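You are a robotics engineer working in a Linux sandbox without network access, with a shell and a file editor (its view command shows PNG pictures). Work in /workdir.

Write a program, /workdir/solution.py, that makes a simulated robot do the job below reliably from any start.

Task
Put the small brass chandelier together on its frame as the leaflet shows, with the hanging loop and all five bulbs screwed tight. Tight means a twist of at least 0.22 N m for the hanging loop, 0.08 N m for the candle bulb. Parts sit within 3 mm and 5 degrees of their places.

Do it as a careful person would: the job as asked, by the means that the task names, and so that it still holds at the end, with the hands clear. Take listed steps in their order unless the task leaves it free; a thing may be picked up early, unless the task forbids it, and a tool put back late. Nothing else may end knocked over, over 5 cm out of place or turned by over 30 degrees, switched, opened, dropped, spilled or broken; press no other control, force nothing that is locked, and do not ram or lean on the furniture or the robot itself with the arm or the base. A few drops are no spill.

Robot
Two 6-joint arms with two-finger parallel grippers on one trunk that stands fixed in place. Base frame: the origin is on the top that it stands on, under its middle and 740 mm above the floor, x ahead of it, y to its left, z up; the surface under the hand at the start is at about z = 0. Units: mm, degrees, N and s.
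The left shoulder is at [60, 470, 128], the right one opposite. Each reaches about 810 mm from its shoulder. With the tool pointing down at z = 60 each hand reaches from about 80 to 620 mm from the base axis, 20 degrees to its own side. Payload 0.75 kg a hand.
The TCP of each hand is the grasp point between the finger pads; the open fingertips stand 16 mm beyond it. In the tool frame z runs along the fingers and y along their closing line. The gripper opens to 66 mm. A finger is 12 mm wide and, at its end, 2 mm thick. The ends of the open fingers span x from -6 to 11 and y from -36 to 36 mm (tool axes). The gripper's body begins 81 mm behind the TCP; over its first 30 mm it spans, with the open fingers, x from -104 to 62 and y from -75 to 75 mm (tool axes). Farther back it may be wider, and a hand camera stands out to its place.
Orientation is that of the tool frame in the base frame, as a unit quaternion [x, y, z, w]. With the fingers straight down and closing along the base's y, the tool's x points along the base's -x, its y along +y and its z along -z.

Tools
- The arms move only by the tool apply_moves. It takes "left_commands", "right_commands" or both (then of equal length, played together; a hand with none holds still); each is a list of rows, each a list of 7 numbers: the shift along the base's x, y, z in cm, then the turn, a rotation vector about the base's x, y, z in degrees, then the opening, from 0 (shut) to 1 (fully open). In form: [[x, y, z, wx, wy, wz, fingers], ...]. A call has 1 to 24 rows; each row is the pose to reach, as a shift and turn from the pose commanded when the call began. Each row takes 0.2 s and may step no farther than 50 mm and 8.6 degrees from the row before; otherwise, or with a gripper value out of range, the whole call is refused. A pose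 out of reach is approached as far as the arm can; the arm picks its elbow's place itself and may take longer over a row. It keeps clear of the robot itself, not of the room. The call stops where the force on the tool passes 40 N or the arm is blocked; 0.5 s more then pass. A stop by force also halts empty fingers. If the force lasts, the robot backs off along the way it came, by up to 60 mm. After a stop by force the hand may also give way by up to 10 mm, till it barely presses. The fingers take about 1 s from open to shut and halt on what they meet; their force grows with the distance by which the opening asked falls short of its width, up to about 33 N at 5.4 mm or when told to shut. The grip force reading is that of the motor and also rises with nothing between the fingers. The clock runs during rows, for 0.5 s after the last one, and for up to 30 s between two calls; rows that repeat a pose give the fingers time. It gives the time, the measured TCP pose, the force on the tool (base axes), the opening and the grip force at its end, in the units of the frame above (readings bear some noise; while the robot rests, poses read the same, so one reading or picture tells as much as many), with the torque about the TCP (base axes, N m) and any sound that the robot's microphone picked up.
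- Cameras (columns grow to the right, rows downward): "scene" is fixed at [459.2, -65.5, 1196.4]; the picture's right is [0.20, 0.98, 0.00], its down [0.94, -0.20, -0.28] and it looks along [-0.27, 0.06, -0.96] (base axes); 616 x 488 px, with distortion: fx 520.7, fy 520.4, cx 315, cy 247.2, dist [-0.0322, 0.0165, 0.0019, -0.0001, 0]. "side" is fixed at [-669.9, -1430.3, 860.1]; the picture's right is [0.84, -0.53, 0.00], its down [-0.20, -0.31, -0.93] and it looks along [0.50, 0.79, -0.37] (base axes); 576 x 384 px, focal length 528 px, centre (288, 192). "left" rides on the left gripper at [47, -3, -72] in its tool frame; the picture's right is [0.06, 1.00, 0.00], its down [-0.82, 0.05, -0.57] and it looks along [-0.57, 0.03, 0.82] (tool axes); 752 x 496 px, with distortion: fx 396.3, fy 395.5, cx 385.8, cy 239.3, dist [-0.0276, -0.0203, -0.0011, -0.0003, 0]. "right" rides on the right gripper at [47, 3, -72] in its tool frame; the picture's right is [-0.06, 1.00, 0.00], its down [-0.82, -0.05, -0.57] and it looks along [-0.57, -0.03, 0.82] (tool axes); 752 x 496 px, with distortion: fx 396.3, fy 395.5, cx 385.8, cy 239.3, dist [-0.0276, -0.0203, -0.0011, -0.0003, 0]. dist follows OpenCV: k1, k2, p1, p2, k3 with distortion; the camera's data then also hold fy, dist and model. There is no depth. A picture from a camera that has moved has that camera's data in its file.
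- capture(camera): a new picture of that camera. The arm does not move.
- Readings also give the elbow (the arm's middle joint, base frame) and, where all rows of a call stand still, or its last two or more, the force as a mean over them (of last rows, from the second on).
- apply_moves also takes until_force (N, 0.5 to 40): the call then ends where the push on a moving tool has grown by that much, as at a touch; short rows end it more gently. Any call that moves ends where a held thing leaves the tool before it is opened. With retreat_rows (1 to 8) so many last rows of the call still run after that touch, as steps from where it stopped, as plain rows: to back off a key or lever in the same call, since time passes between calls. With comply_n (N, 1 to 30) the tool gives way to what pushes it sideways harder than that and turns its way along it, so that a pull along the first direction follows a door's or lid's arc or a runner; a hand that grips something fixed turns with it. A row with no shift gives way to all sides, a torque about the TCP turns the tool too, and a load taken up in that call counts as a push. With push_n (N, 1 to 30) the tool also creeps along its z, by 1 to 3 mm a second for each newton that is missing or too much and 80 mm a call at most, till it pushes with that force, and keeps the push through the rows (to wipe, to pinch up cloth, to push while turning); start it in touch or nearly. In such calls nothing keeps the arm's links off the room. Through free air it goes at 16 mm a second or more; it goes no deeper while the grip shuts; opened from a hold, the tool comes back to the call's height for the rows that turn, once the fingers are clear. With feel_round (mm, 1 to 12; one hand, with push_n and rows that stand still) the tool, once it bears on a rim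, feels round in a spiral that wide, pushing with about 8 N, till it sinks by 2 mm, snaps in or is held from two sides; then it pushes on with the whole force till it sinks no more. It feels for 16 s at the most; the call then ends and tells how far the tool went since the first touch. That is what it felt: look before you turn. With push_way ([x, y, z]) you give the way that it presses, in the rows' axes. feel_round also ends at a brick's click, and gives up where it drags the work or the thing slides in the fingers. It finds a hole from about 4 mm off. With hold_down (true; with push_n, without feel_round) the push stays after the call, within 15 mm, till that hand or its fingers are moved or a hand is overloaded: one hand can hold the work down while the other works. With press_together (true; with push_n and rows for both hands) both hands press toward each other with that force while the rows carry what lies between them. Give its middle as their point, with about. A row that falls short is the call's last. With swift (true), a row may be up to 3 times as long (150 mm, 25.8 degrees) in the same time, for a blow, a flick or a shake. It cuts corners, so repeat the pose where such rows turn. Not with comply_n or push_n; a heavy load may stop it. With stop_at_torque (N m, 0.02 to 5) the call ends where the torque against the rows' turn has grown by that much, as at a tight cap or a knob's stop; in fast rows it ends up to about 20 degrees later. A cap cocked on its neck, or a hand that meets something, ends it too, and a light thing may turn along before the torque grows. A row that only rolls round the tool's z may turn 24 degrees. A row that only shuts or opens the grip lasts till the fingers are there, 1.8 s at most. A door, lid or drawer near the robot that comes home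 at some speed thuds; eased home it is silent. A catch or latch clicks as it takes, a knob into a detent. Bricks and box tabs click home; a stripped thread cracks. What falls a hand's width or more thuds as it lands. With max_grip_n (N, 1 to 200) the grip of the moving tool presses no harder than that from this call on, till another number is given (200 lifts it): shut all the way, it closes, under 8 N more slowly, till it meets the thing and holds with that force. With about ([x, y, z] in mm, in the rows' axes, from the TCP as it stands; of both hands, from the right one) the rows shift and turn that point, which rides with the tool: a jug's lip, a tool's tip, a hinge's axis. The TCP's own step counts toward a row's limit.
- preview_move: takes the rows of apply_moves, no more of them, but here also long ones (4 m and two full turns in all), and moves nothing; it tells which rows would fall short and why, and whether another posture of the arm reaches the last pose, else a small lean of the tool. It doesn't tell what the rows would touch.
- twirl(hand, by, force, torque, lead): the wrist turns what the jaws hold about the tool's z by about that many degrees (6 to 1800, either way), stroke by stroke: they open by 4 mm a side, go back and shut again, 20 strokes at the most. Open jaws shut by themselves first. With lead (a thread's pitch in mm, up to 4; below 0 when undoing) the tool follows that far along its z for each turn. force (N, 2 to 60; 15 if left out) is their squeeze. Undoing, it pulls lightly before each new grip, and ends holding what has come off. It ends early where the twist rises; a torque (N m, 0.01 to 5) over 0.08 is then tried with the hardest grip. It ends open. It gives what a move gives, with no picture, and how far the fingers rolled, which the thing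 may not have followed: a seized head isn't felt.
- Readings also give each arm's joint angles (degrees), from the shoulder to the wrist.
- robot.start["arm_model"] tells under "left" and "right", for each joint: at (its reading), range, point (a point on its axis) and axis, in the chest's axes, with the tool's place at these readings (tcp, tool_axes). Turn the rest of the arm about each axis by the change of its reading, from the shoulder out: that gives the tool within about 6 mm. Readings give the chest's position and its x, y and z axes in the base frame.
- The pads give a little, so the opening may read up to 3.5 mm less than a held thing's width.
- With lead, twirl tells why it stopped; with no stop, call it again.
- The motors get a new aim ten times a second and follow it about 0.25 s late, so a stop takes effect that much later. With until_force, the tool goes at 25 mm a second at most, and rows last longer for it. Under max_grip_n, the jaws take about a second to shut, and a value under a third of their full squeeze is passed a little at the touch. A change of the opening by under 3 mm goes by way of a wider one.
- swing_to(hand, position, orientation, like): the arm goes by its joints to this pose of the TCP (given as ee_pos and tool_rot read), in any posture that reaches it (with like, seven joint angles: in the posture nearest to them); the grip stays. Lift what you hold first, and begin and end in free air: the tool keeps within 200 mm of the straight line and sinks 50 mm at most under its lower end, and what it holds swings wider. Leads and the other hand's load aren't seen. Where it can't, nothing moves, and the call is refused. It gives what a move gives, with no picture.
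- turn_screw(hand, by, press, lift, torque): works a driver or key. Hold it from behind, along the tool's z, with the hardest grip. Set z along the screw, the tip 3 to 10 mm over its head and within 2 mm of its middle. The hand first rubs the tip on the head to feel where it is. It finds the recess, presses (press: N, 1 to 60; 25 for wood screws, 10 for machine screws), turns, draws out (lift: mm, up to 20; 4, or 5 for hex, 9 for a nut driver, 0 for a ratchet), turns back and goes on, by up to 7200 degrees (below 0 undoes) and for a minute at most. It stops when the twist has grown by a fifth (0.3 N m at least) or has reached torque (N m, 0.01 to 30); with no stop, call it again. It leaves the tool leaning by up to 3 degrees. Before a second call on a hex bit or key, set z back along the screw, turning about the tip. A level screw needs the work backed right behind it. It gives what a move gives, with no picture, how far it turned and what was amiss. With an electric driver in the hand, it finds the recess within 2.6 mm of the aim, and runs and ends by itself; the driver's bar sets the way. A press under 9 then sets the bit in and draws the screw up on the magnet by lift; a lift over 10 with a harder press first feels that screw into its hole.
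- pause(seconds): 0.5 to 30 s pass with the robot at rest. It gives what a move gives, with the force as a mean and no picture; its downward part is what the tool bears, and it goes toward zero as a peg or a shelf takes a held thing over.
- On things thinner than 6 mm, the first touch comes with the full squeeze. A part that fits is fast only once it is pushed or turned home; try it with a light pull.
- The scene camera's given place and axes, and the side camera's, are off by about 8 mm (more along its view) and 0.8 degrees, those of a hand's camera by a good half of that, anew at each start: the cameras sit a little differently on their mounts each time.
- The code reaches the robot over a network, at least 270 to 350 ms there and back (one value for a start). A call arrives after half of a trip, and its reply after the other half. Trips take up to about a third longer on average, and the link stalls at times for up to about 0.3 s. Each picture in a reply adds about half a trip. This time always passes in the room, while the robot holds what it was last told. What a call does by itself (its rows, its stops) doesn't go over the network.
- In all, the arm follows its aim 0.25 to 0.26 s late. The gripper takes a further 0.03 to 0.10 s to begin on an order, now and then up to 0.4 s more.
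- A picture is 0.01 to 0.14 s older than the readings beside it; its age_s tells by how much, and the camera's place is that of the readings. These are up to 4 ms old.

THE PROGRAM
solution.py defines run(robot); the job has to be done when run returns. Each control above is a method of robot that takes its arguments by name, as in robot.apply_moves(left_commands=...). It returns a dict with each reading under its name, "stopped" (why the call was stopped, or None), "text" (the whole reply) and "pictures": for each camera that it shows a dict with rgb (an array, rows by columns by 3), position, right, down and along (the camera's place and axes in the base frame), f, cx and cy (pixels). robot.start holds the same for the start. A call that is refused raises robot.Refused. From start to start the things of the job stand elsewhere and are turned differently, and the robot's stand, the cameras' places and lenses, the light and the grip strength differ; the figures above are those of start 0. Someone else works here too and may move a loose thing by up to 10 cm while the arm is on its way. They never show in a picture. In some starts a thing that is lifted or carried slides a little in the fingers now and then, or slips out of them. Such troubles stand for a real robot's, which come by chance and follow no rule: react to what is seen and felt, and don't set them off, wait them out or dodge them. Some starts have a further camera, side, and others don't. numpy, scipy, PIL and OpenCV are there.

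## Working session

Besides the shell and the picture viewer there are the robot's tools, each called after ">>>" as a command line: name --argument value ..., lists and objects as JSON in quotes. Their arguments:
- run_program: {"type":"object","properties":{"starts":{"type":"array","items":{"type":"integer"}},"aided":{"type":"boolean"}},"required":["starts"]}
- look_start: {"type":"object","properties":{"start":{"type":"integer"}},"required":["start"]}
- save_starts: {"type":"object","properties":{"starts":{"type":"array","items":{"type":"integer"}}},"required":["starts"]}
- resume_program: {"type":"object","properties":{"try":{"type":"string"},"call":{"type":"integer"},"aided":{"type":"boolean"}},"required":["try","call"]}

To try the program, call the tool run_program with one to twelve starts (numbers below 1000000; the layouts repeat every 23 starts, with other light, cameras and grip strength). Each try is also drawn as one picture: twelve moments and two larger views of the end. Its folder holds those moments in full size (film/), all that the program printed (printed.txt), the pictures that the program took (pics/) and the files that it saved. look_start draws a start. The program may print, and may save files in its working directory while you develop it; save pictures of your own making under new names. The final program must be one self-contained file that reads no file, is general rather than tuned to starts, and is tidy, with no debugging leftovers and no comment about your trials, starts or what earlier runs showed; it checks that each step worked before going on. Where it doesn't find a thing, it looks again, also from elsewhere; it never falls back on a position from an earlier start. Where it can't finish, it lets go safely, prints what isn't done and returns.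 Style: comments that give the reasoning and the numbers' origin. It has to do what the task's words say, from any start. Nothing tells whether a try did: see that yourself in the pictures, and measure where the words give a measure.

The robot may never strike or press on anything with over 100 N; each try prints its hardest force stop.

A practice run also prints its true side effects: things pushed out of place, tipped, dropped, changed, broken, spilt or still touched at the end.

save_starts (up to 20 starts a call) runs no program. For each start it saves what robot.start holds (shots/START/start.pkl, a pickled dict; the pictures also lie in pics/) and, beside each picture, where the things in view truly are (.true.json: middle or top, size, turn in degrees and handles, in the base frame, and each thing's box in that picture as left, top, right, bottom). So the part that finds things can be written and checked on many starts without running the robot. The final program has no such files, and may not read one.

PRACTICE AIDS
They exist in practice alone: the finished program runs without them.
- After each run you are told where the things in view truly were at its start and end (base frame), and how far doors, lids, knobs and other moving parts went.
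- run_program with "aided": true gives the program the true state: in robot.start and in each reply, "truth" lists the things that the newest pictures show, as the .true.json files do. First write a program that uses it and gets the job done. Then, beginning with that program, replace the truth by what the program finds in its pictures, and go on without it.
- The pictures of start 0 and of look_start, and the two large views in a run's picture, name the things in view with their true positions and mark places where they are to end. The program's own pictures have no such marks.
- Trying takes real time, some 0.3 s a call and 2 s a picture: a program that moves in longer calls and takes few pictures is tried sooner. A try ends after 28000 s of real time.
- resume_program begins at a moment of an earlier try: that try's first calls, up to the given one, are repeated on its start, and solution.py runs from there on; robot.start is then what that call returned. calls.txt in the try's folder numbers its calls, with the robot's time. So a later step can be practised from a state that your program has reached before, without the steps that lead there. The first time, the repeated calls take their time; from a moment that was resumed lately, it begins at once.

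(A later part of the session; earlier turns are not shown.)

```bash
cd /workdir; cat src/40_vision* src/50_arm*
```

```text
# ------------------------------------------------------------------ vision
# Things are found and measured by laying their outlines over the edges in a picture. That needs
# no fixed colours or brightness, which differ from camera to camera.

# Corners of one finger (tool axes; y counts outward from its pad).
FINGER = np.array([(x, y, z) for z, xs, ys in ((17, (-3, 8), (0, 3)), (-30, (-23, 20), (3, 18)),
                                               (-52, (-33, 28), (4, 27)), (-66, (-26, 22), (4, 27)))
                   for x in xs for y in ys], float)


def camera_pose(shot):
    """The camera's pose as the robot gives it."""
    axes = np.array([shot["right"], shot["down"], shot["along"]], float).T
    return pose(shot["position"], Rotation.from_matrix(axes).as_rotvec(degrees=True))


def sample(image, pixels):
    at = pixels.astype(np.float32)
    return cv2.remap(image, at[..., 0], at[..., 1], cv2.INTER_LINEAR)


class Picture:
    def __init__(self, shot):
        self.given = self.T = camera_pose(shot)
        self.focal = np.array([shot["f"], shot.get("fy") or shot["f"]])
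        self.centre = np.array([shot["cx"], shot["cy"]])
        self.dist = np.zeros(5) if shot.get("dist") is None else np.array(shot["dist"], float)
        # The root evens out grain and contrast between light and shade. Colour differences are
        # weighted up, as they mark the edge of a thing better than its shading does.
        r, g, b = np.moveaxis(cv2.GaussianBlur(16 * np.sqrt(shot["rgb"] + np.float32(4)), (0, 0), 0.7), -1, 0)
        self.tones = np.dstack([(r + g + b) / 3, 2.5 * (r - g), 1.5 * (g - b)])
        self.free = np.pad(np.ones(np.array(r.shape) - 8, np.float32), 4)
        self.grains = {}

    def bare(self):
        """The same without its pixels."""
        out = copy.copy(self)
        out.tones = out.free = out.grains = None
        return out

    def twin(self):
        """The same, to blank more of it."""
        out = copy.copy(self)
        out.free, out.grains = self.free.copy(), {}
        return out

    @property
    def eye(self):
        return self.T[:3, 3]

    def project(self, points):
        T = self.T.astype(points.dtype)
        x, y, depth = (T[:3, :3].T @ (points.reshape(-1, 3) - T[:3, 3]).T).reshape(3, *points.shape[:-1])
        # The lens model folds back far outside the picture, so points out there are pinned.
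        x, y = np.clip([x, y] / np.maximum(depth, 1e-3), -1.2, 1.2)
        k1, k2, p1, p2, k3, fx, fy, cx, cy = map(float, [*self.dist, *self.focal, *self.centre])
        r2 = x * x + y * y
        scale = 1 + r2 * (k1 + r2 * (k2 + r2 * k3)) + 2 * (p1 * y + p2 * x)
        return np.stack([(x * scale + p2 * r2) * fx + cx, (y * scale + p1 * r2) * fy + cy], -1)

    def blank(self, points, margin):
        """Leaves out the part of the picture that a convex thing with these corners covers."""
        p = (points - self.eye) @ self.T[:3, :3]
        hull = cv2.convexHull((p[:, :2] / np.maximum(p[:, 2:], 2) * self.focal + self.centre).astype(np.int32))
        cv2.fillPoly(self.free, [hull], 0)
        cv2.polylines(self.free, [hull], True, 0, 2 * margin + 1)
        self.grains = {}

    def blank_balls(self, middles, radii):
        """The same for a set of balls."""
        x, y, depth = ((middles - self.eye) @ self.T[:3, :3]).T
        radii = np.broadcast_to(radii, depth.shape)
        ahead = 1.2 * depth > np.max([abs(x), abs(y), radii], 0)
        for pixel, radius in zip(self.project(middles[ahead]), (radii / depth)[ahead] * self.focal[0]):
            cv2.circle(self.free, (int(pixel[0]), int(pixel[1])), int(radius) + 2, 0, -1)

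    def shows(self, points):
        return sample(self.free, self.project(points).reshape(-1, points.shape[-2], 2)).reshape(points.shape[:-1]) > 0.9

    def grain(self, blur):
        """Edge direction at each pixel as (cos, sin) of twice its angle, near length 1 on a clear edge."""
        if blur not in self.grains:
            smooth = cv2.GaussianBlur(self.tones, (0, 0), 0.8)
            gx, gy = cv2.Sobel(smooth, -1, 1, 0) / 8, cv2.Sobel(smooth, -1, 0, 1) / 8
            field = np.dstack([(gx * gx - gy * gy).sum(2), 2 * (gx * gy).sum(2)])
            field *= (self.free / (np.linalg.norm(field, axis=2) + 16))[..., None]
            self.grains[blur] = cv2.GaussianBlur(field, (0, 0), blur)
        return self.grains[blur]

    def outline(self, shape, T, others=(), spacing=5):
        """Points of the shape's outline that nothing hides, about spacing pixels apart, and their tangents."""
        eye = put(inv(T), self.eye[None])[0]
        stride = max(1, round(spacing * np.linalg.norm(eye - shape.middle) / self.focal[0]))
        lines = np.concatenate([piece.outline(eye)[stride // 2::stride] for piece in shape.pieces]) @ T[:3, :3].T
        lines[:, 0] += T[:3, 3]
        for other, U in [(shape, T), *others]:
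            lines = lines[~other.hides(U, lines[:, 0] + 0.4 * lines[:, 2], self.eye)]
        return lines[:, 0], lines[:, 1]

    def crossing(self, points, tangents):
        """Pixels of outline points, and the direction across the outline there."""
        pixels = self.project(points)
        way = unit(self.project(points + 0.2 * tangents) - pixels)
        return pixels, way[..., ::-1] * [1, -1]

    def edges(self, pixels, across, reach):
        """How far across from each pixel the likeliest edge lies, and how strong it is."""
        s = np.arange(-reach - 1, reach + 1.1, 0.5)
        line = pixels[:, None] + s[:, None] * across[:, None]
        tones = sum(sample(self.tones, line + side * across[:, None, ::-1] * [1, -1]) for side in (-1.2, 0, 1.2)) / 3
        change = np.linalg.norm(tones[:, 2:] - tones[:, :-2], axis=2) * (sample(self.free, line)[:, 1:-1] > 0.9)
        a, b, c, s = change[:, :-2], change[:, 1:-1], change[:, 2:], s[2:-2]
        peaks = b * ((b >= a) & (b > c))
        best = np.arange(len(b)), (peaks * np.exp(-(s / reach) ** 2)).argmax(1)
        between_samples = 0.25 * (a - c)[best] / np.minimum((a - 2 * b + c)[best], -1e-6)
        return s[best[1]] + np.clip(between_samples, -0.5, 0.5), peaks[best]


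def match(picture, shape, T, tries, blur, others=()):
    """How well the edges follow the shape at each of the poses tries (all near T), and how much
    of its outline is in view there; both are 1 at the most."""
    points, tangents = picture.outline(shape, T, others, spacing=max(3, 2 * blur))
    if len(points) < 5:
        return np.zeros((2, len(tries)))
    few = slice(0, None, len(points) // 150 + 1)
    x, y = picture.crossing(points[few], tangents[few])[1].T
    pixels = picture.project(put(tries.astype(np.float32), put(inv(T), points[few]).astype(np.float32)))
    grain = sample(picture.grain(blur), pixels).reshape(len(tries), -1)
    return grain @ np.c_[x * x - y * y, 2 * x * y].ravel() / len(x), sample(picture.free, pixels).mean(1)


class Fit:
    """Moves a shape from the pose T till its outline lies on the edges in all the pictures.

    spread: how far (3 shifts, 3 turns; in the axes of pivot and about it) it may lie from guess.
    reaches: how many pixels to either side each round looks for an edge."""

    def __init__(self, pictures, shape, T, pivot, spread, reaches, others=(), guess=None):
        guess = T if guess is None else guess
        step = between(np.eye(4), inv(pivot) @ T @ inv(guess) @ pivot)
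        for reach in reaches:
            self.T = pivot @ pose(step[:3], step[3:]) @ inv(pivot) @ guess
            self.sureness = np.diag(1 / np.square(spread, dtype=float))
            pull = -self.sureness @ step
            self.seen = self.hits = 0
            for picture in pictures:
                points, tangents = picture.outline(shape, self.T, others)
                if len(points) == 0:
                    continue
                free = picture.shows(points)
                if not free.any():
                    continue
                points = points[free]
                pixels, across = picture.crossing(points, tangents[free])
                off, strength = picture.edges(pixels, across, reach)
                shift = np.stack([((picture.project(points + 0.1 * axis) - pixels) * across).sum(1) * 10
                                  for axis in pivot[:3, :3].T], 1)
                slope = np.c_[shift, np.radians(np.cross(put(inv(pivot), points) - step[:3], shift))]
                # Faint edges count little, and so do those that disagree with the rest. Neighbouring
                # points err together, so each is trusted to 2 pixels only.
                weight = np.clip((strength - 2) / 8, 0, 1) / (1 + (off / max(0.7, reach / 4)) ** 2) ** 2 / 4
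                self.sureness += slope.T @ (slope * weight[:, None])
                pull += slope.T @ (weight * off)
                self.seen += len(points)
                self.hits += int(((abs(off) < 1.2) & (strength > 3)).sum())
            step = step + np.linalg.solve(self.sureness, pull)
        self.T = pivot @ pose(step[:3], step[3:]) @ inv(pivot) @ guess
        self.share = self.hits / max(self.seen, 1)


def grid(*axes):
    return np.stack(np.meshgrid(*axes, indexing="ij"), -1).reshape(-1, len(axes))


def span(half, step):
    return np.arange(-round(half / step), round(half / step) + 1) * step


def poses(steps):
    """Poses from rows of a shift and a rotation vector."""
    T = np.tile(np.eye(4), (len(steps), 1, 1))
    T[:, :3, :3], T[:, :3, 3] = Rotation.from_rotvec(steps[:, 3:], degrees=True).as_matrix(), steps[:, :3]
    return T


# -------------------------------------------------------------------- arms

# Friction lets each joint trail its aim by about this much (degrees). The aim is set that far ahead.
PLAY = np.array([0.11, 0.55, 0.42, 0.11, 0.16, 0.12])
FULL_WIDTH = 66.0
# How far each error of an arm may be from zero: foot shift and lean, joint zeros, camera shift and turn.
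ERROR_SPREAD = np.array([5, 5, 5, 0.4, 0.4, 0.7, 0.7, 0.7, 2, 2, 3, 4.5, 4.5, 4.5, 0.45, 0.45, 0.45])


def hold_up(q):
    """The aim at which the soft joints rest at q under the arm's weight (fitted to aims and readings)."""
    upper, fore, roll, bend = np.radians([q[..., 1] + 11, q[..., 1] + q[..., 2], q[..., 3], q[..., 4]])
    sin, cos, none = np.sin, np.cos, 0 * upper
    return q - np.stack([none, 0.75 * sin(upper) + 0.5 * sin(fore), 0.5 * sin(fore), -0.55 * sin(fore) * sin(roll) * sin(bend),
                         0.3 * (sin(fore) * cos(roll) * cos(bend) + cos(fore) * sin(bend)), none], -1)


class Arm:
    """One arm. Its readings are off by up to a centimetre and some degrees, but in a fixed way;
    error holds what is known of that, and all poses here are the true ones."""

    def __init__(self, robot, hand):
        self.robot, self.hand = robot, hand
        self.error = NO_ERROR
        self.opening = 1.0
        self.held = self.held_width = None
        self.take(robot.start)
        self.aim = hold_up(self.q)
        self.mount = inv(self.reading) @ camera_pose(robot.start["pictures"][hand])
        self.view = self.develop(robot.start["pictures"][hand])  # tells what the open fingers leave free

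    def take(self, reply):
        self.reply = reply
        self.reading = read_pose(self.hand, reply)
        # The pose is read more finely than the joints, but tells them only away from a straight elbow or wrist.
        coarse, fine = read_joints(self.hand, reply), inverse(self.hand, self.reading)
        self.q = fine if abs(fine - coarse).max() < 0.5 else coarse
        self.width = reply[self.hand + "_grip_width"]
        self.force = np.array(reply.get(self.hand + "_mean force", reply[self.hand + "_wrist_force"]))
        self.moment = np.array(reply[self.hand + "_moment"])

    def true(self, q, error):
        """Turns a pose as read at the joint angles q into the true one."""
        return forward(self.hand, q, error) @ inv(forward(self.hand, q))

    @property
    def tool(self):
        return self.true(self.q, self.error) @ self.reading

    def lens(self, error):
        """The camera's true pose in the tool frame."""
        return moved(self.mount, error[11:])

    def joints_for(self, T):
        return inverse(self.hand, T, self.error)

    def send(self, aims, **options):
        """Takes the joints' aim through these values, one a row. Returns why it stopped, or None."""
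        for first in range(0, len(aims), 24):
            before, self.aim = self.aim, aims[first:first + 24][-1]
            start, *targets = forward(self.hand, np.array([before, *aims[first:first + 24]]))
            steps = [between(start, T) for T in targets]
            rows = [[*map(float, step[:3] / 10), *map(float, step[3:]), float(self.opening)] for step in steps]
            try:
                self.take(self.robot.apply_moves(**{self.hand + "_commands": rows}, **options))
            except self.robot.Refused as refusal:
                self.aim = before
                raise Trouble(f"a move of the {self.hand} arm was refused: {refusal}")
            stopped = self.reply["stopped"] or ("out of reach" if "out of reach" in self.reply["text"] else None)
            if stopped:
                self.aim = hold_up(self.q)
                self.wait(1)  # fingers that have lost their part need that long to show it
            if self.held and self.width < self.held_width / 2:
                thing, self.held = self.held, None
                thing.T = self.tool @ thing.in_hand
                raise Lost(thing)
            if stopped:
                return stopped

    def wait(self, seconds):
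        self.take(self.robot.pause(seconds=seconds))

    def glide(self, aims, speed=40, **options):
        """Takes the aim along a chain of values, at most speed mm and 8 degrees a row."""
        chain = [self.aim]
        for aim in aims:
            chain += list(np.linspace(chain[-1], aim, int(abs(aim - chain[-1]).max() / 0.1) + 2)[1:])
        T = forward(self.hand, np.array(chain))
        cost = np.maximum(np.linalg.norm(np.diff(T[:, :3, 3], axis=0), axis=1) / speed,
                          np.linalg.norm(np.diff(T[:, :3, :3], axis=0), axis=(1, 2)) / (2 ** 0.5 * np.radians(8)))
        cost = np.r_[0, np.cumsum(cost)]
        rows = np.searchsorted(cost, np.linspace(0, cost[-1], int(cost[-1]) + 2)[1:-1])
        return self.send([chain[k] for k in rows] + [chain[-1]] * 2, **options)

    def follow(self, path, speed=40, touching=False, **options):
        """Goes along a path of joint angles, which ends in free air unless touching is set."""
        lead, aims = np.clip(self.aim - hold_up(self.q), -PLAY, PLAY), []
        for a, b in zip([self.q, *path], path):
            lead = lead + (PLAY * np.sign(b - a) - lead) * np.clip(abs(b - a) / 0.2 - 0.3, 0, 1)
            aims.append(hold_up(b) + lead)
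        stopped = self.glide(aims, speed, **options)
        if not touching:
            # A free joint rests within its play of the aim; any more is an error of the reckoned aim.
            self.aim = hold_up(self.q) + np.clip(self.aim - hold_up(self.q), -PLAY, PLAY)
        return stopped

    def straight(self, goal, start=None):
        """Joint path on which the tool goes straight to the pose goal."""
        start = self.tool if start is None else start
        step = between(start, goal)
        count = int(max(np.linalg.norm(step[:3]) / 10, np.linalg.norm(step[3:]) / 3)) + 1
        return self.joints_for(np.array([moved(start, step * k / count) for k in range(1, count + 1)]))

    def settle(self, goal, within=0.7, point=np.zeros(3), tries=5):
        """Corrects in free air till a point that rides with the tool is that near its goal."""
        for _ in range(tries):
            off = np.linalg.norm(put(goal, point[None]) - put(self.tool, point[None]))
            near = off < within and np.linalg.norm(between(self.tool, goal)[3:]) < max(0.8, within)
            if near or self.follow([self.joints_for(goal)]):
                return

    def grip(self, width, force=200):
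        """Sets the fingers to a width; 0 shuts them, with at most the given force."""
        self.opening = min(1.0, width / FULL_WIDTH)
        self.send([self.aim], max_grip_n=force)

    def shut(self, force):
        self.grip(0, force)
        self.wait(0.5)

    def relax(self):
        """Takes the aim back to where the hand is, so that it presses on nothing."""
        self.glide([hold_up(self.q)], speed=15)

    def feel_round(self):
        """Presses down, and spirals outward if the held part bears on a rim."""
        self.send([self.aim] * 2, push_n=6, feel_round=4, push_way=[0, 0, -1])
        self.aim = hold_up(self.q)

    def picture(self):
        shot = self.robot.capture(camera=self.hand)["pictures"][self.hand]
        return self.develop(shot)

    def develop(self, shot):
        """A picture of the hand's camera, with its true pose and without the fingers."""
        picture = Picture(shot)
        picture.arm, picture.q, picture.reading = self, self.q, picture.given @ inv(self.mount)
        picture.T = self.camera(picture, self.error)
        for side in (-1, 1):
            corners = (FINGER + [0, self.width / 2, 0]) * [1, side, 1]
            picture.blank(put(picture.T @ inv(self.lens(self.error)), corners), 4)
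        return picture

    def camera(self, picture, error):
        return self.true(picture.q, error) @ picture.reading @ self.lens(error)
```

```bash
cd /workdir; cat src/60_plan* src/70_site*
```

```text
# ---------------------------------------------------------------- planning
# The arm is a set of balls (x, y, z, radius), the room a cloud of points on all surfaces.

def row(start, end, count, radius):
    return np.c_[np.linspace(start, end, count), np.full(count, radius)]


# One finger (y outward from its pad) tapers from 10 x 2 mm at its end to 60 x 22 mm at its root.
FINGER_BALLS = np.vstack([row([x0, y, z], [x1, y, z], n, r) for z, x0, x1, y, n, r in (
    (14, -1, 6, 1.5, 3, 2), (8, -3, 7, 2.5, 3, 3), (0, -5, 7, 4, 3, 4), (-10, -9, 9, 6, 3, 5.5),
    (-22, -13, 10, 9, 3, 7.5), (-36, -17, 13, 12, 3, 10), (-52, -22, 17, 15, 3, 12), (-68, -14, 10, 15, 2, 13))])
BODY_BALLS = np.vstack([
    row([-18, -62, -94], [-18, 62, -94], 6, 21), row([14, -62, -94], [14, 62, -94], 6, 21),  # the fingers' rail
    row([-90, -15, -116], [-90, 15, -116], 2, 27), row([-62, -15, -122], [-62, 15, -122], 2, 27),  # bracket
    row([-5, 0, -125], [0, 0, -200], 4, 38), [[50, 0, -80, 15], [36, 0, -95, 15]]])  # motors, camera
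FOREARM_BALLS = row([0, 0, -300], [0, 0, -35], 8, 38)
UPPER_ARM_BALLS = row([-60, 0, -230], [-45, 0, 0], 7, 38)
# The robot's own fixed parts: the foot of an arm, and the mast, which leans away from the work.
ARM_FOOT = Lathe([(0, 0), (105, 0), (105, 8), (70, 10), (70, 80), (55, 85), (55, 165), (0, 165)])
MAST = Lathe([(0, 0), (54, 0), (54, 50), (42, 55), (35, 120), (10, 200), (10, 600), (0, 600)])
ROBOT_FIXED = np.vstack([MAST.skin[::3], *[ARM_FOOT.skin[::4] + SHOULDER[hand] * [1, 1, 0] for hand in HANDS]])
# The robot refuses to take a hand nearer to an arm's foot than about this (mapped with preview_move).
FOOT_GUARD = Lathe([(0, 0), (117, 0), (117, 85), (66, 87), (66, 200), (0, 200)])
GUARDS = np.vstack([FOOT_GUARD.skin[::3] + SHOULDER[hand] * [1, 1, 0] for hand in HANDS])
# The arms stay over the table: there is a wall behind it and other work beside it.
FAR_BOUND, SIDE_BOUND = 680.0, 700.0


def reachable(q):
    return ((q > JOINT_LOW) & (q < JOINT_HIGH)).all(-1)


def arm_balls(arm, q, width):
    """Middles and radii of the balls of hand, forearm and upper arm, at joint angles q (n, 6)."""
    T = links(arm.hand, q, arm.error)
    finger = FINGER_BALLS + [0, width / 2, 0, 0]
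    hand = np.vstack([finger, finger * [1, -1, 1, 1], BODY_BALLS])
    return [(put(U, balls[:, :3]), balls[:, 3]) for U, balls in ((T[5], hand), (T[2], FOREARM_BALLS),
                                                                 (T[1], UPPER_ARM_BALLS))]


class Room:
    """What an arm has to keep clear of. floor: the height below which anything may be."""

    def __init__(self, arm, other_balls, clouds, floor):
        self.arm, self.floor = arm, floor
        shell = unit(grid(*[(-1, 0, 1)] * 3))
        for middles, radii in other_balls:
            clouds = [*clouds, (middles[0, :, None] + (radii[:, None, None] + 15) * shell).reshape(-1, 3)]
        self.tree = cKDTree(np.vstack([*clouds, ROBOT_FIXED, GUARDS]), compact_nodes=False)

    def gap(self, middles, radii, limit):
        """Least gap between the room and each set of balls, up to limit."""
        x, y, z = np.moveaxis(middles, -1, 0)
        gaps = np.minimum(np.min([FAR_BOUND - x, SIDE_BOUND - abs(y), z - self.floor], 0) - radii, limit).min(1)
        for k in (radii < 14, radii >= 14):
            if k.any():
                far = self.tree.query(middles[:, k], distance_upper_bound=limit + radii[k].max())[0]
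                gaps = np.minimum(gaps, (far - radii[k]).min(1))
        return gaps

    def clearance(self, q, width, load=None, limit=25):
        """Least gap at each of the joint angles q (n, 6), -99 out of reach. load: points that ride with the tool."""
        gaps = np.full(len(q), -99.0)
        ok = reachable(q)
        if ok.any():
            hand, forearm, upper = arm_balls(self.arm, q[ok], width)
            found = [self.gap(*hand, limit), self.gap(*forearm, limit)]
            # The hand against its own upper arm, and its bracket against its own forearm. The arm
            # knows itself well, so a fifth of the usual gap will do.
            for some, other, spare in ((slice(0, None, 3), upper, 0), (slice(-10, -6), forearm, 22)):
                apart = np.linalg.norm(hand[0][:, some, None] - other[0][:, None], axis=-1)
                found.append(5 * ((apart - hand[1][some, None] - other[1]).min((1, 2)) + spare))
            if load is not None:
                points = put(forward(self.arm.hand, q[ok], self.arm.error), load)
                found.append(self.gap(points, np.full(len(load), 2.0), limit))
            gaps[ok] = np.min(found, 0)
        return gaps

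    def route(self, goal, width, load, rng, margin=20):
        """A joint path from where the arm is to the joint angles goal, by the shortest free chain of
        waypoints that are strewn above both ends and toward the shoulder."""
        arm = self.arm
        ends = np.array([np.clip(arm.q, JOINT_LOW + 0.1, JOINT_HIGH - 0.1), goal])
        end_gaps = self.clearance(ends, width, load, margin + 2)
        end_places = forward(arm.hand, ends, arm.error)

        def free(a, b, margin):
            q = np.linspace(a, b, int(abs(b - a).max() / 1.5) + 2)
            places = forward(arm.hand, q, arm.error)[:, None, :3, 3]
            # Near its ends the path may be as tight as the ends are.
            need = (end_gaps - 2 + 0.2 * np.linalg.norm(places - end_places[:, :3, 3], axis=2)).min(1)
            return (self.clearance(q, width, load, margin) >= np.minimum(need, margin)).all()

        if free(*ends, margin):
            return [goal]
        for count, wide, margin in ((60, 1, margin), (150, 2, margin), (250, 2, margin / 2)):
            T = end_places[rng.integers(2, size=count)]
            steps = rng.normal(size=(count, 6)) * rng.random((count, 1)) * [60, 60, 0, 4, 4, 30] * wide
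            steps[:, :2] += (SHOULDER[arm.hand] - T[:, :3, 3])[:, :2] * 0.6 * rng.random((count, 1)) ** 2
            steps[:, 2] = rng.uniform(0, 260, count)
            q = arm.joints_for(np.array([moved(U, step) for U, step in zip(T, steps)]))
            q = np.clip(q, JOINT_LOW + 1, JOINT_HIGH - 1)
            nodes = np.vstack([ends, q[self.clearance(q, width, load, margin) >= min(margin, end_gaps.min())]])
            cost = np.linalg.norm((nodes[:, None] - nodes) * [2, 2, 2, 1, 1, 0.5], axis=2) + 10
            tried = set()
            for _ in range(4 * count):
                before = dijkstra(cost, indices=1, return_predecessors=True)[1]
                if before[0] < 0:
                    break
                chain = [0]
                while chain[-1] != 1:
                    chain.append(before[chain[-1]])
                for i, j in zip(chain, chain[1:]):
                    if (i, j) not in tried and not free(nodes[i], nodes[j], margin):
                        cost[i, j] = cost[j, i] = 0
                        break
                    tried.add((i, j))
                else:
                    return list(nodes[chain[1:]])
        raise Trouble(f"the {arm.hand} arm finds no free way")


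def hand_pose(yaw, pitch):
    """The tool pointing down, then tipped forward by pitch toward the compass direction yaw.
    Its camera is then behind and under it."""
    return spin(2, yaw) @ spin(1, 180 - np.asarray(pitch))


# ------------------------------------------------------------ the workplace

class Thing:
    def __init__(self, kind, T):
        self.kind, self.shape, self.T = kind, SHAPES[kind], T
        self.in_hand = self.picked_from = self.place = None


class Site:
    """What is known of the workplace, and the ways of looking at it and moving about in it."""

    def __init__(self, robot):
        self.robot = robot
        self.rng = np.random.default_rng(0)
        self.left, self.right = self.arms = [Arm(robot, hand) for hand in HANDS]
        self.frame = self.first_frame = None
        self.frame_fixed = False
        self.sightings = []
        self.things = []
        self.floor = 0.0

    # -- moving

    def other(self, arm):
        return self.right if arm is self.left else self.left

    def parked(self, arm):
        """Joint angles that take the arm up and aside, out of the way of the other one."""
        side = np.sign(SHOULDER[arm.hand][1])
        return inverse(arm.hand, pose([230, 400 * side, 340]) @ hand_pose(-20 * side, 25))

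    def room(self, arm, without=None, other_q=None):
        """The arm's surroundings but for one thing, with the other arm parked or at other_q."""
        clouds = [put(thing.T, thing.shape.skin) for thing in self.things if thing not in (arm.held, without)]
        if self.frame is not None:
            clouds.append(put(self.frame, FRAME.skin))
        other = self.other(arm)
        other_q = self.parked(other) if other_q is None else other_q
        return Room(arm, arm_balls(other, other_q[None], other.width), clouds, self.floor)

    def load(self, arm):
        return None if arm.held is None else put(arm.held.in_hand, arm.held.shape.skin[::12])

    def margin(self, arm):
        """The gap kept in free moves; wide while the arm's errors are little known."""
        return 20 if sum(picture.arm is arm for picture, _, _ in self.sightings) > 2 else 35

    def travel(self, arm, q):
        """Takes the arm through free air to the joint angles q."""
        for _ in range(3):
            room = self.room(arm, other_q=self.other(arm).q)
            stopped = arm.follow(room.route(q, arm.width, self.load(arm), self.rng, self.margin(arm)))
            if stopped and stopped != "out of reach":
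                raise Trouble(f"the {arm.hand} arm was stopped: {stopped}")
            if np.linalg.norm(arm.tool[:3, 3] - forward(arm.hand, q, arm.error)[:3, 3]) < 12:
                return
        raise Trouble(f"the {arm.hand} arm does not get where it should")

    def park(self, arm):
        if abs(arm.q - self.parked(arm)).max() > 5:
            self.travel(arm, self.parked(arm))
        if arm.opening < 1 and not arm.held:
            arm.grip(FULL_WIDTH)

    # -- finding the frame, and the arms' errors by it

    def find_frame(self, picture):
        """Tries the frame at every place within the arms' reach; it looks the same every 72 degrees."""
        best = (0.0, None)
        tile = poses(grid(span(48, 4), span(48, 4), [0], [0], [0], [0]))
        for x, y, yaw in grid([200, 300, 400, 500], span(100, 100), span(32, 8)):
            T = pose([x, y, 0], [0, 0, yaw])
            score = match(picture, FRAME, T, tile @ T, 1.2)[0]
            best = max(best, (score.max(), tile[score.argmax()] @ T), key=lambda pair: pair[0])
        if best[1] is None:
            return None
        fit = Fit([picture], FRAME, best[1], best[1], [10, 10, 0.1, 0.1, 0.1, 5], (4, 3, 3, 2))
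        return fit.T if fit.share > 0.4 else None

    def blockers(self, but=None):
        for arm in self.arms:
            if arm.held:
                arm.held.T = arm.tool @ arm.held.in_hand
        return [(thing.shape, thing.T) for thing in self.things if thing is not but]

    def sight_frame(self, picture):
        """Measures the frame in a hand's picture and learns the arm's errors from that."""
        arm, T = picture.arm, self.frame
        known = sum(other.arm is arm for other, _, _ in self.sightings)
        others = self.blockers()
        if known < 5:
            # The camera may still be turned by some degrees from where it is thought to be.
            doubt = 7 if known == 0 else 4
            steps = grid([0], [0], span(12, 12), span(doubt, 0.6), span(doubt, 0.6), span(doubt, 2.3))
            tries = picture.T @ poses(steps) @ inv(picture.T) @ T
            T = tries[match(picture, FRAME, T, tries, 2.5, others)[0].argmax()]
        reaches = (10, 8, 6, 5, 4, 3, 3) if known < 5 else (6, 4, 3, 3)
        fit = Fit([picture], FRAME, T, picture.T, [15, 15, 15, 5, 5, 5], reaches, others, guess=self.frame)
        if fit.hits < 120 or fit.share < 0.6:
            return False
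        self.sightings.append((picture.bare(), inv(picture.T) @ fit.T, np.linalg.cholesky(fit.sureness).T))
        self.calibrate(arm)
        picture.T = arm.camera(picture, arm.error)
        return True

    def calibrate(self, arm):
        """The errors of the arm, and at first the frame's place, that best explain all sightings of the frame."""
        arms = [arm] if self.frame_fixed else self.arms

        def frame(x):
            return self.frame if self.frame_fixed else moved(self.first_frame, np.r_[x[-3:-1], 0, 0, 0, x[-1]])

        def misfit(x):
            errors = dict(zip(arms, x[:-3].reshape(-1, len(NO_ERROR))))
            out = [x / np.r_[np.tile(ERROR_SPREAD, len(arms)), 15, 15, 2]]
            for picture, seen, weight in self.sightings:
                if picture.arm in errors:
                    off = weight @ between(np.eye(4), inv(picture.arm.camera(picture, errors[picture.arm])) @ frame(x) @ inv(seen))
                    out.append(off / (1 + off @ off / 25) ** 0.25)  # a wrong sighting must not spoil the rest
            return np.concatenate(out)

        x = np.r_[np.concatenate([one.error for one in arms]), between(self.first_frame, self.frame)[[0, 1, 5]]]
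        x = least_squares(misfit, x, method="lm", max_nfev=8 * len(x)).x
        self.frame = frame(x)
        for one, error in zip(arms, x[:-3].reshape(-1, len(NO_ERROR))):
            one.error = error

    # -- looking

    def body(self, but=None):
        """The robot as sets of balls, but for the hand of one arm."""
        return [(ROBOT_FIXED, 10.0)] + [(middles[0], radii) for arm in self.arms
                                        for middles, radii in arm_balls(arm, arm.q[None], arm.width)[arm is but:]]

    def look(self, arm, picture=None):
        picture = picture or arm.picture()
        picture.robot = self.body(arm)
        picture.sighted = self.sight_frame(picture)
        return picture

    def outlooks(self, arm, points, count=1500):
        """Free poses of the arm: their joint angles, the camera's place, and which points it sees from there."""
        rng = self.rng
        T = hand_pose(rng.uniform(-180, 180, count), rng.uniform(-35, 35, count)) @ spin(0, rng.uniform(-20, 20, count))
        lens = arm.lens(arm.error)
        aim = points[rng.integers(len(points), size=count)] + rng.normal(size=(count, 3)) * [40, 40, 0]
        T[:, :3, 3] = aim - (T @ lens)[:, :3, 2] * rng.uniform(170, 450, (count, 1)) - (T @ lens)[:, :3, 3]
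        q = arm.joints_for(T)
        keep = (self.room(arm).clearance(q, arm.width, self.load(arm), 45) > self.margin(arm)) & (abs(T[:, 0, 3] - 330) < 230)
        cameras = T[keep] @ lens
        view = arm.view
        return q[keep], cameras[:, :3, 3], view.shows(put(view.T @ inv(cameras), points))

    def learn_arm(self, arm, count=5):
        """Looks at the frame from postures that differ as much as they can."""
        points = put(self.frame, FRAME.skin[::200])
        q, _, seen = self.outlooks(arm, points, 4000)
        q = q[seen.mean(1) > min(0.7, np.quantile(seen.mean(1), 0.8))]
        used, pictures = [arm.q], []
        for _ in range(2 * count):
            apart = np.linalg.norm((q[:, None] - used) * [1.5, 1.5, 1.5, 1, 1, 0.5], axis=2)
            used.append(q[(apart.min(1) - 0.4 * apart[:, -1]).argmax()])
            self.travel(arm, used[-1])
            pictures.append(self.look(arm))
            if sum(picture.sighted for picture in pictures) == count:
                return pictures
        raise Trouble(f"the {arm.hand} camera does not see the frame")
```

```bash
cd /workdir; cat src/75_search* src/85_leaflet* src/90_job*
```

```text
# -------------------------------------------------------- finding the parts

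STOCK = {"bulb": 5, "column": 1, "crown": 1, "loop": 1, "sleeve": 5}
# Points over the part of the table that a hand can reach.
TABLE = grid(np.arange(0, 560, 50.0), span(500, 50), [25.0])
TABLE = TABLE[cKDTree(ROBOT_FIXED[:, :2]).query(TABLE[:, :2])[0] > 10]


def tipped(kind, tilts, yaws):
    """Poses in which the part rests on the table, tipped by these angles and with its middle over the origin."""
    shape, out = SHAPES[kind], []
    for T in spin(0, np.array(tilts, float)):
        x, y, _ = put(T, shape.middle[None])[0]
        out.extend(spin(2, yaws) @ pose([-x, -y, -put(T, shape.skin)[:, 2].min()]) @ T)
    return np.array(out)


HALF_TURN, FULL_TURN = np.arange(0, 180, 15.0), np.arange(0, 360, 15.0)
STANDING = {"bulb": pose([0, 0, 8])[None], "column": pose()[None], "crown": pose()[None],
            "loop": spin(2, HALF_TURN[::2]), "sleeve": pose()[None]}
# The tilts are those of the long sides of each part's convex outline.
LYING = {"bulb": tipped("bulb", [80], FULL_TURN), "column": tipped("column", [85, 101], FULL_TURN),
         "crown": tipped("crown", [55], FULL_TURN), "loop": tipped("loop", [101], FULL_TURN),
         "sleeve": tipped("sleeve", [90], HALF_TURN)}


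def likely(pictures, shape, rests, points, step, count):
    """The poses near the points at which the edges in the pictures best follow the shape's outline,
    with their scores, best first. rests: the ways it may stand or lie; step: the search grid's."""
    shifts = grid(span(12 * step, step), span(12 * step, step), [0], [0], [0], [0])
    tile, found = poses(shifts), []
    for x, y in np.unique(np.round(points[:, :2] / (25 * step)), axis=0) * 25 * step:
        near = [picture for picture in pictures if picture.shows(shifts[::4, :3] + [x, y, shape.middle[2]]).any()]
        for T in pose([x, y, 0]) @ rests if near else ():
            tries = tile @ T
            score, seen = np.sum([match(picture, shape, T, tries, 1 + step / 3) for picture in near], 0)
            score = score / (seen + 1)  # what few pictures show counts less
            for _ in range(3):
                k = score.argmax()
                found.append((score[k], tries[k]))
                score[np.linalg.norm(shifts - shifts[k], axis=1) < 8 * step] = 0
    best = []
    for score, T in sorted(found, key=lambda pair: -pair[0]):
        if len(best) < count and all(np.linalg.norm((T - U)[:2, 3]) > 8 * step for _, U in best):
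            best.append((score, T))
    return best


class Search(Site):
    def uncluttered(self, picture):
        """The picture without the robot, the frame and what is on it, and the leaflet."""
        out = picture.twin()
        out.blank_balls(put(self.frame, FRAME.skin[::3]), 4.0)
        for middles, radii in picture.robot:
            out.blank_balls(middles, radii)
        for thing in self.things:
            if thing.place or thing.kind == "leaflet":
                out.blank(put(thing.T, thing.shape.skin[::5]), 2)
        return out

    def look_over(self, arm, points, most):
        """Takes pictures till each of the points has been seen from three sides."""
        q, eyes, seen = self.outlooks(arm, points)
        sight = eyes[:, None] - points
        worth = seen * np.clip(1.6 - np.linalg.norm(sight, axis=2) / 450, 0, 1)
        need, pictures = np.full(len(points), 2.2), []
        while len(q) and len(pictures) < most and (need > 0).mean() > 0.1:
            gain = worth @ need.clip(0) ** 2
            k = (gain / (1 + np.linalg.norm(q - arm.q, axis=1) / 600)).argmax()
            self.travel(arm, q[k])
            pictures.append(self.look(arm))
            shown = self.uncluttered(pictures[-1]).shows(points)
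            need -= worth[k] * np.where(shown, 1, 0.3)
            # Looking again along nearly the same line tells little more.
            worth = worth * np.where(seen[k] & ((unit(sight) * unit(sight[k])).sum(2) > np.cos(np.radians(18))), 0.2, 1)
        return pictures

    def find_leaflet(self, pictures):
        """It stands beyond the frame's middle, turned more or less to the robot."""
        shape = SHAPES["leaflet"]
        score, T = likely([self.uncluttered(picture) for picture in pictures], shape, spin(2, span(48, 4) - 90),
                          TABLE[(TABLE[:, 0] > 400) & (abs(TABLE[:, 1]) < 400)] + [50, 0, 0], 8, 1)[0]
        fit = Fit(pictures, shape, T, T, [20, 20, 0.1, 0.1, 0.1, 4], (8, 6, 4), [(FRAME, self.frame)])
        note("leaflet", score, fit.T[:2, 3], np.degrees(np.arctan2(fit.T[1, 0], fit.T[0, 0])), fit.seen, fit.share)  #DBG
        self.things.append(Thing("leaflet", fit.T))

    def middle(self, thing):
        return put(thing.T, thing.shape.middle[None])[0]

    def missing(self):
        counts = {kind: count - sum(thing.kind == kind for thing in self.things) for kind, count in STOCK.items()}
        return {kind: count for kind, count in counts.items() if count > 0}

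    def refit(self, pictures, thing):
        """Fits a thing that rests on the table; only one that lies may be tilted otherwise than thought."""
        tilt = 0.3 if thing.T[2, 2] > 0.9 else 5
        return Fit(pictures, thing.shape, thing.T, pose(self.middle(thing)), [4, 4, 0.2 + tilt / 3, tilt, tilt, 15],
                   (6, 5, 4, 3), [(FRAME, self.frame), *self.blockers(thing)])

    def seek(self, pictures, views, rests, points):
        """Adds those of the missing parts that rest near the points in one of these ways."""
        fits = []
        for kind in self.missing():
            for score, T in likely(views, SHAPES[kind], rests[kind], points, 3, STOCK[kind] + 3):
                fits.append((self.refit(pictures, Thing(kind, T)), kind, score))
        for fit, kind, score in sorted(fits, key=lambda found: -found[0].share):
            thing = Thing(kind, fit.T)
            apart = all(np.linalg.norm(self.middle(thing) - self.middle(other)) > 22 for other in self.things
                        if other.kind in STOCK)
            # Of a true part's outline over four fifths lie on edges, of a chance likeness under two thirds.
            if fit.share > 0.66 and fit.hits > 35 and score > 0.22 and apart and kind in self.missing():
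                note("found", kind, self.middle(thing), "up", thing.T[2, 2], "score", score, fit.seen, fit.share)  #DBG
                self.add(thing, views)
            elif apart and fit.share > 0.45:  #DBG
                note("  not", kind, self.middle(thing), "up", thing.T[2, 2], "score", score, fit.seen, fit.share)  #DBG

    def add(self, thing, views):
        self.things.append(thing)
        for view in views:
            view.blank(put(thing.T, thing.shape.skin[::5]), 0)

    def identify(self, pictures, points):
        """Forgets the loose things that the pictures no longer show, and seeks those that are missing."""
        views = [self.uncluttered(picture) for picture in pictures]
        for thing in [thing for thing in self.things if not thing.place and thing.kind != "leaflet"]:
            fit = self.refit(pictures, thing)
            if fit.seen > 60 and fit.share < 0.45:
                note("gone", thing.kind, thing.T[:3, 3], fit.seen, fit.share)  #DBG
                self.things.remove(thing)
        self.seek(pictures, views, STANDING, points)
        bulbs = [thing.T[:3, 3] for thing in self.things if thing.kind == "bulb" and not thing.place and thing.T[2, 2] > 0.9]
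        if bulbs and not any(thing.kind == "holder" for thing in self.things):
            for _, T in likely(views, SHAPES["holder"], spin(2, span(90, 6)), np.mean(bulbs, 0)[None], 8, 1):
                fit = self.refit(pictures, Thing("holder", T))
                note("holder", fit.T[:3, 3], fit.seen, fit.share)  #DBG
                if fit.share > 0.5:
                    self.add(Thing("holder", fit.T), views)
        self.seek(pictures, views, LYING, points)

    def survey(self, near=None):
        """Looks for all missing parts, first near a point if one is given, then everywhere and from new sides."""
        pictures = []
        for reach in (150, 300, np.inf, np.inf) if near is not None else (np.inf,) * 3:
            points = TABLE if near is None else TABLE[np.linalg.norm((TABLE - near)[:, :2], axis=1) < reach]
            for arm in self.arms:
                self.park(arm)
            self.floor = SHAPES["bulb"].skin[:, 2].max() + 10  # the tallest loose part, in its holder
            for arm in self.arms:
                own = points[points[:, 1] * SHOULDER[arm.hand][1] >= 0]
                if len(own) > len(points) / 5:
                    pictures = pictures[-20:] + self.look_over(arm, own, 7)
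                    self.park(arm)
            self.floor = 0.0
            for picture in pictures:
                picture.T = picture.arm.camera(picture, picture.arm.error)
            self.frame_fixed = True
            self.identify(pictures, points)
            if not self.missing():
                return
        raise Trouble("not found: " + ", ".join(self.missing()))

    def begin(self):
        """Finds the frame, learns the arms' errors and finds all else on the table."""
        self.floor = SHAPES["leaflet"].skin[:, 2].max()  # nothing on the table is taller
        scene = Picture(self.robot.start["pictures"]["scene"])
        scene.robot = self.body()
        self.frame = self.first_frame = self.find_frame(scene)
        pictures = [self.look(arm, arm.view) for arm in self.arms]
        for arm in sorted(self.arms, key=lambda arm: -abs(arm.tool[1, 3])):
            self.park(arm)
        for arm in self.arms:
            pictures += self.learn_arm(arm)
            self.park(arm)
        for picture in pictures:
            picture.T = picture.arm.camera(picture, picture.arm.error)
        scene.T = self.frame @ inv(self.first_frame) @ scene.T
        note("frame", self.frame[:3, 3], [int(picture.sighted) for picture in pictures])  #DBG
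        self.find_leaflet([scene] + pictures)
        self.survey()


# ------------------------------------------------- a leaflet that is in the way

BOARD = pose([0, -96, 2]) @ spin(0, -27)  # x along the leaflet's board, z up its slope
# Of the 5 cm and 30 degrees that the leaflet may end out of place, some is kept for it to slip in the fingers.
MOST_SHIFT, MOST_TURN = 33, 22


def leaflet_gap(T, points):
    """How far the points stay outside the leaflet at the pose(s) T, at the least."""
    planes = SHAPES["leaflet"].pieces[0].planes
    return (put(inv(T), points) @ planes[:, :3].T + planes[:, 3]).max(-1).min(-1)


class Mover(Hands):
    def way_out(self, leaflet, home, work):
        """Poses that draw the leaflet out from under the frame along its length, turn it, and
        bring it back near home where it leaves most room for the work. Also the end that leads."""
        others = np.vstack([put(self.frame, FRAME.skin[::10])] + [put(T, shape.skin[::20]) for shape, T in self.blockers(leaflet)])
        steps = grid(span(MOST_SHIFT, 5.5), span(MOST_SHIFT, 5.5), [0], [0], [0], span(MOST_TURN, 5.5))
        goals = home @ poses(steps[np.linalg.norm(steps[:, :2], axis=1) <= MOST_SHIFT])
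        goal = max(goals, key=lambda T: min(leaflet_gap(T, work), 25 + leaflet_gap(T, others)))
        end = -np.sign(put(inv(leaflet.T), self.frame[None, :3, 3])[0, 0])
        for out in range(0, 130, 10):
            first = leaflet.T @ pose([end * out, 0, 0])
            second = goal @ pose([end * max(0, end * (inv(goal) @ first)[0, 3]), 0, 0])
            way = np.array([moved(A, between(A, B) * k) for A, B in ((leaflet.T, first), (first, second), (second, goal))
                            for k in np.linspace(0, 1, 9)[1:]])
            if leaflet_gap(way[7:], others).min() > min(12, leaflet_gap(goal, others) - 1):
                note("leaflet way", out, between(home, goal), leaflet_gap(goal, work), leaflet_gap(goal, others))  #DBG
                return way, end
        raise Trouble("the leaflet is in the way and can't be moved")

    def drag(self, leaflet, way, end):
        """Pinches the leaflet's board deeply at one end and slides it along the way."""
        grips = np.array([BOARD @ pose([end * 185, 0, height]) @ spin(1, -end * (90 + tilt)) @ spin(2, roll)
                          for height, tilt, roll in grid(np.arange(90, 280, 20), np.arange(0, 70, 10), [0, 180])])
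        grips = grips[leaflet_gap(np.eye(4), put(grips, BODY_BALLS[:, :3])) > 32]
        chain = [leaflet.T @ grips @ pose([0, 0, -65]), *(np.array([leaflet.T, *way[3::4]])[:, None] @ grips),
                 way[-1] @ grips @ pose([0, 0, -65])]
        # The lower the grip, the less the leaflet tips.
        scores = np.array([rate(self.room(arm, leaflet), chain, FULL_WIDTH) - grips[:, 2, 3] / 30 for arm in self.arms])
        if scores.max() < -50:
            raise Trouble("neither hand finds a grip on the leaflet")
        arm, grip = self.arms[scores.max(1).argmax()], grips[scores.max(0).argmax()]
        note("leaflet grip", arm.hand, grip[:3, 3], grip[:3, 2], grip[:3, 0], scores.max())  #DBG
        self.travel(arm, arm.joints_for(leaflet.T @ grip @ pose([0, 0, -65])))
        arm.follow(arm.straight(leaflet.T @ grip), speed=15)
        arm.settle(leaflet.T @ grip, 2)
        arm.shut(200)
        note(" shut", arm.width, between(leaflet.T @ grip, arm.tool))  #DBG
        if 0.5 < arm.width < 8:
            arm.follow(arm.joints_for(way @ grip), speed=10, touching=True)
            note(" dragged", arm.width, between(way[-1] @ grip, arm.tool), arm.force, arm.moment * 100)  #DBG
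            arm.relax()
        arm.grip(FULL_WIDTH)
        arm.follow(arm.straight(arm.tool @ pose([0, 0, -65])), speed=15)
        leaflet.T = way[-1]
        self.park(arm)

    def make_room(self):
        """Moves the leaflet a little if it stands over a socket or too near one for the fingers."""
        leaflet = next(thing for thing in self.things if thing.kind == "leaflet")
        work = put(self.frame @ np.array(SOCKETS), grid([0], [0], np.arange(CUP_TOP, 260, 20))).reshape(-1, 3)
        home = leaflet.T
        for _ in range(4):
            off = between(home, leaflet.T)
            note("leaflet off", off, leaflet_gap(leaflet.T, work))  #DBG
            if leaflet_gap(leaflet.T, work) > 22 and np.linalg.norm(off[:2]) < 42 and abs(off[5]) < 27:
                return
            self.drag(leaflet, *self.way_out(leaflet, home, work))
            self.things.remove(leaflet)
            leaflet = self.find_leaflet([])
        raise Trouble("the leaflet stays in the way")


# ----------------------------------------------------------------- the job

class Job(Mover):
    def places(self):
        """The leaflet's steps in their order. Of like parts, the one for the farthest socket goes
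        first, so that the hand need not reach over those that are in."""
        def on_stem(name, kind, seat, rest):
            return Place(name, kind, self.frame @ pose([0, 0, seat]), STEM_TOP, rest)

        crown = HUB_TOP + SHAPES["column"].skin[:, 2].max()
        loop = crown + SHAPES["crown"].skin[:, 2].max()
        # The loop's thread takes hold 1 mm down the stem. A bulb sinks 6 mm and is then turned 7.5 mm deeper.
        places = [on_stem("column", "column", HUB_TOP, HUB_TOP), on_stem("crown", "crown", crown, crown),
                  on_stem("hanging loop", "loop", loop, STEM_TOP - 1)]
        for kind, seat, rest in (("sleeve", CUP_TOP, CUP_TOP), ("bulb", SOCKET_TOP - 13.5, SOCKET_TOP - 6)):
            side = np.mean([thing.T[1, 3] for thing in self.things if thing.kind == kind])
            shoulder = SHOULDER["left" if side > 0 else "right"]
            sockets = sorted(self.frame @ np.array(SOCKETS), key=lambda T: -np.linalg.norm(T[:3, 3] - shoulder))
            places += [Place(f"{kind} {k + 1}", kind, T @ pose([0, 0, seat]), SOCKET_TOP, rest) for k, T in enumerate(sockets)]
        return places

    def inspect(self, place, thing):
        """Looks at the place from several sides, and tells whether the part is on it, at whatever height."""
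        self.park(self.left)
        self.park(self.right)
        points = put(place.seat, thing.shape.skin[::40])
        arm = min(self.arms, key=lambda arm: np.linalg.norm(SHOULDER[arm.hand] - points[0]))
        pictures, others = self.look_over(arm, points, 4), [(FRAME, self.frame), *self.blockers(thing)]
        fits = []
        for turn in spin(2, HALF_TURN if thing.kind == "loop" else [0]):
            tries = np.array([place.at(z) @ turn for z in np.arange(place.seat[2, 3], place.mouth + 1, 0.5)])
            score = sum(match(picture, thing.shape, tries[0], tries, 1.5, others)[0] for picture in pictures)
            T = tries[np.argmax(score)]
            fits.append(Fit(pictures, thing.shape, T, T, [1, 1, 2, 3, 3, 8], (5, 4, 3, 3), others))
        fit = max(fits, key=lambda fit: fit.share)
        note(" inspect", between(place.seat, fit.T), len(pictures), fit.seen, fit.share)  #DBG
        if fit.share > 0.6:
            thing.T = fit.T
        return fit.share > 0.6

    def is_home(self, place, thing):
        """Within the task's 3 mm and 5 degrees, less what the measure may be off."""
        return abs(thing.T[2, 3] - place.seat[2, 3]) < 2 and angle_between(thing.T[:3, 2], UP) < 4

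    def try_step(self, place):
        arm = None
        if place.thing is None:
            arm, thing, grip = self.choose_grip(place)
            self.pick(arm, thing, grip)
            self.put_on(arm, place)
        if place.kind in THREADS:
            arm = self.screw(place)
        thing = place.thing
        if not (arm and self.spot(arm, thing) and self.is_home(place, thing)):
            if not self.inspect(place, thing):
                raise Lost(thing)
            if not self.is_home(place, thing):
                if place.kind not in THREADS:
                    thing.place = place.thing = None  # to be taken off and put on anew
                raise Trouble(f"the {thing.kind} does not sit right")
        note("DONE", place.name, between(place.seat, thing.T))  #DBG
        thing.T = place.seat @ spin(2, between(place.seat, thing.T)[5])
        place.done = True

    def find_again(self, place, thing):
        """A part that has left the fingers over its place may have dropped onto it."""
        thing.place = place.thing = None
        if np.linalg.norm((thing.T - place.seat)[:2, 3]) < 25 and self.inspect(place, thing):
            if place.kind not in THREADS and self.is_home(place, thing):
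                thing.place, place.thing = place, thing
        else:
            self.things.remove(thing)
            self.survey(thing.T[:3, 3])

    def free_hands(self):
        for arm in self.arms:
            if arm.held:
                self.put_back(arm)

    def do_step(self, place):
        lost = None
        for _ in range(8):
            try:
                self.free_hands()
                if lost:
                    thing, lost = lost, None
                    self.find_again(place, thing)
                return self.try_step(place)
            except Trouble as trouble:
                print(f"{place.name}: {trouble}")
                lost = trouble.thing if isinstance(trouble, Lost) else lost
        raise Trouble(f"the {place.name} could not be fitted")


def run(robot):
    job, places = Job(robot), []
    try:
        job.begin()
        places = job.places()
        job.make_room()
        for place in places:
            job.do_step(place)
        print("The chandelier is put together.")
    except Trouble as trouble:
        print(f"Stopped: {trouble}. Not done:", ", ".join(place.name for place in places if not place.done) or "all")
    try:
        job.free_hands()
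        for arm in job.arms:
            job.park(arm)
    except Trouble as trouble:
        print(f"The hands could not be taken away: {trouble}")
```

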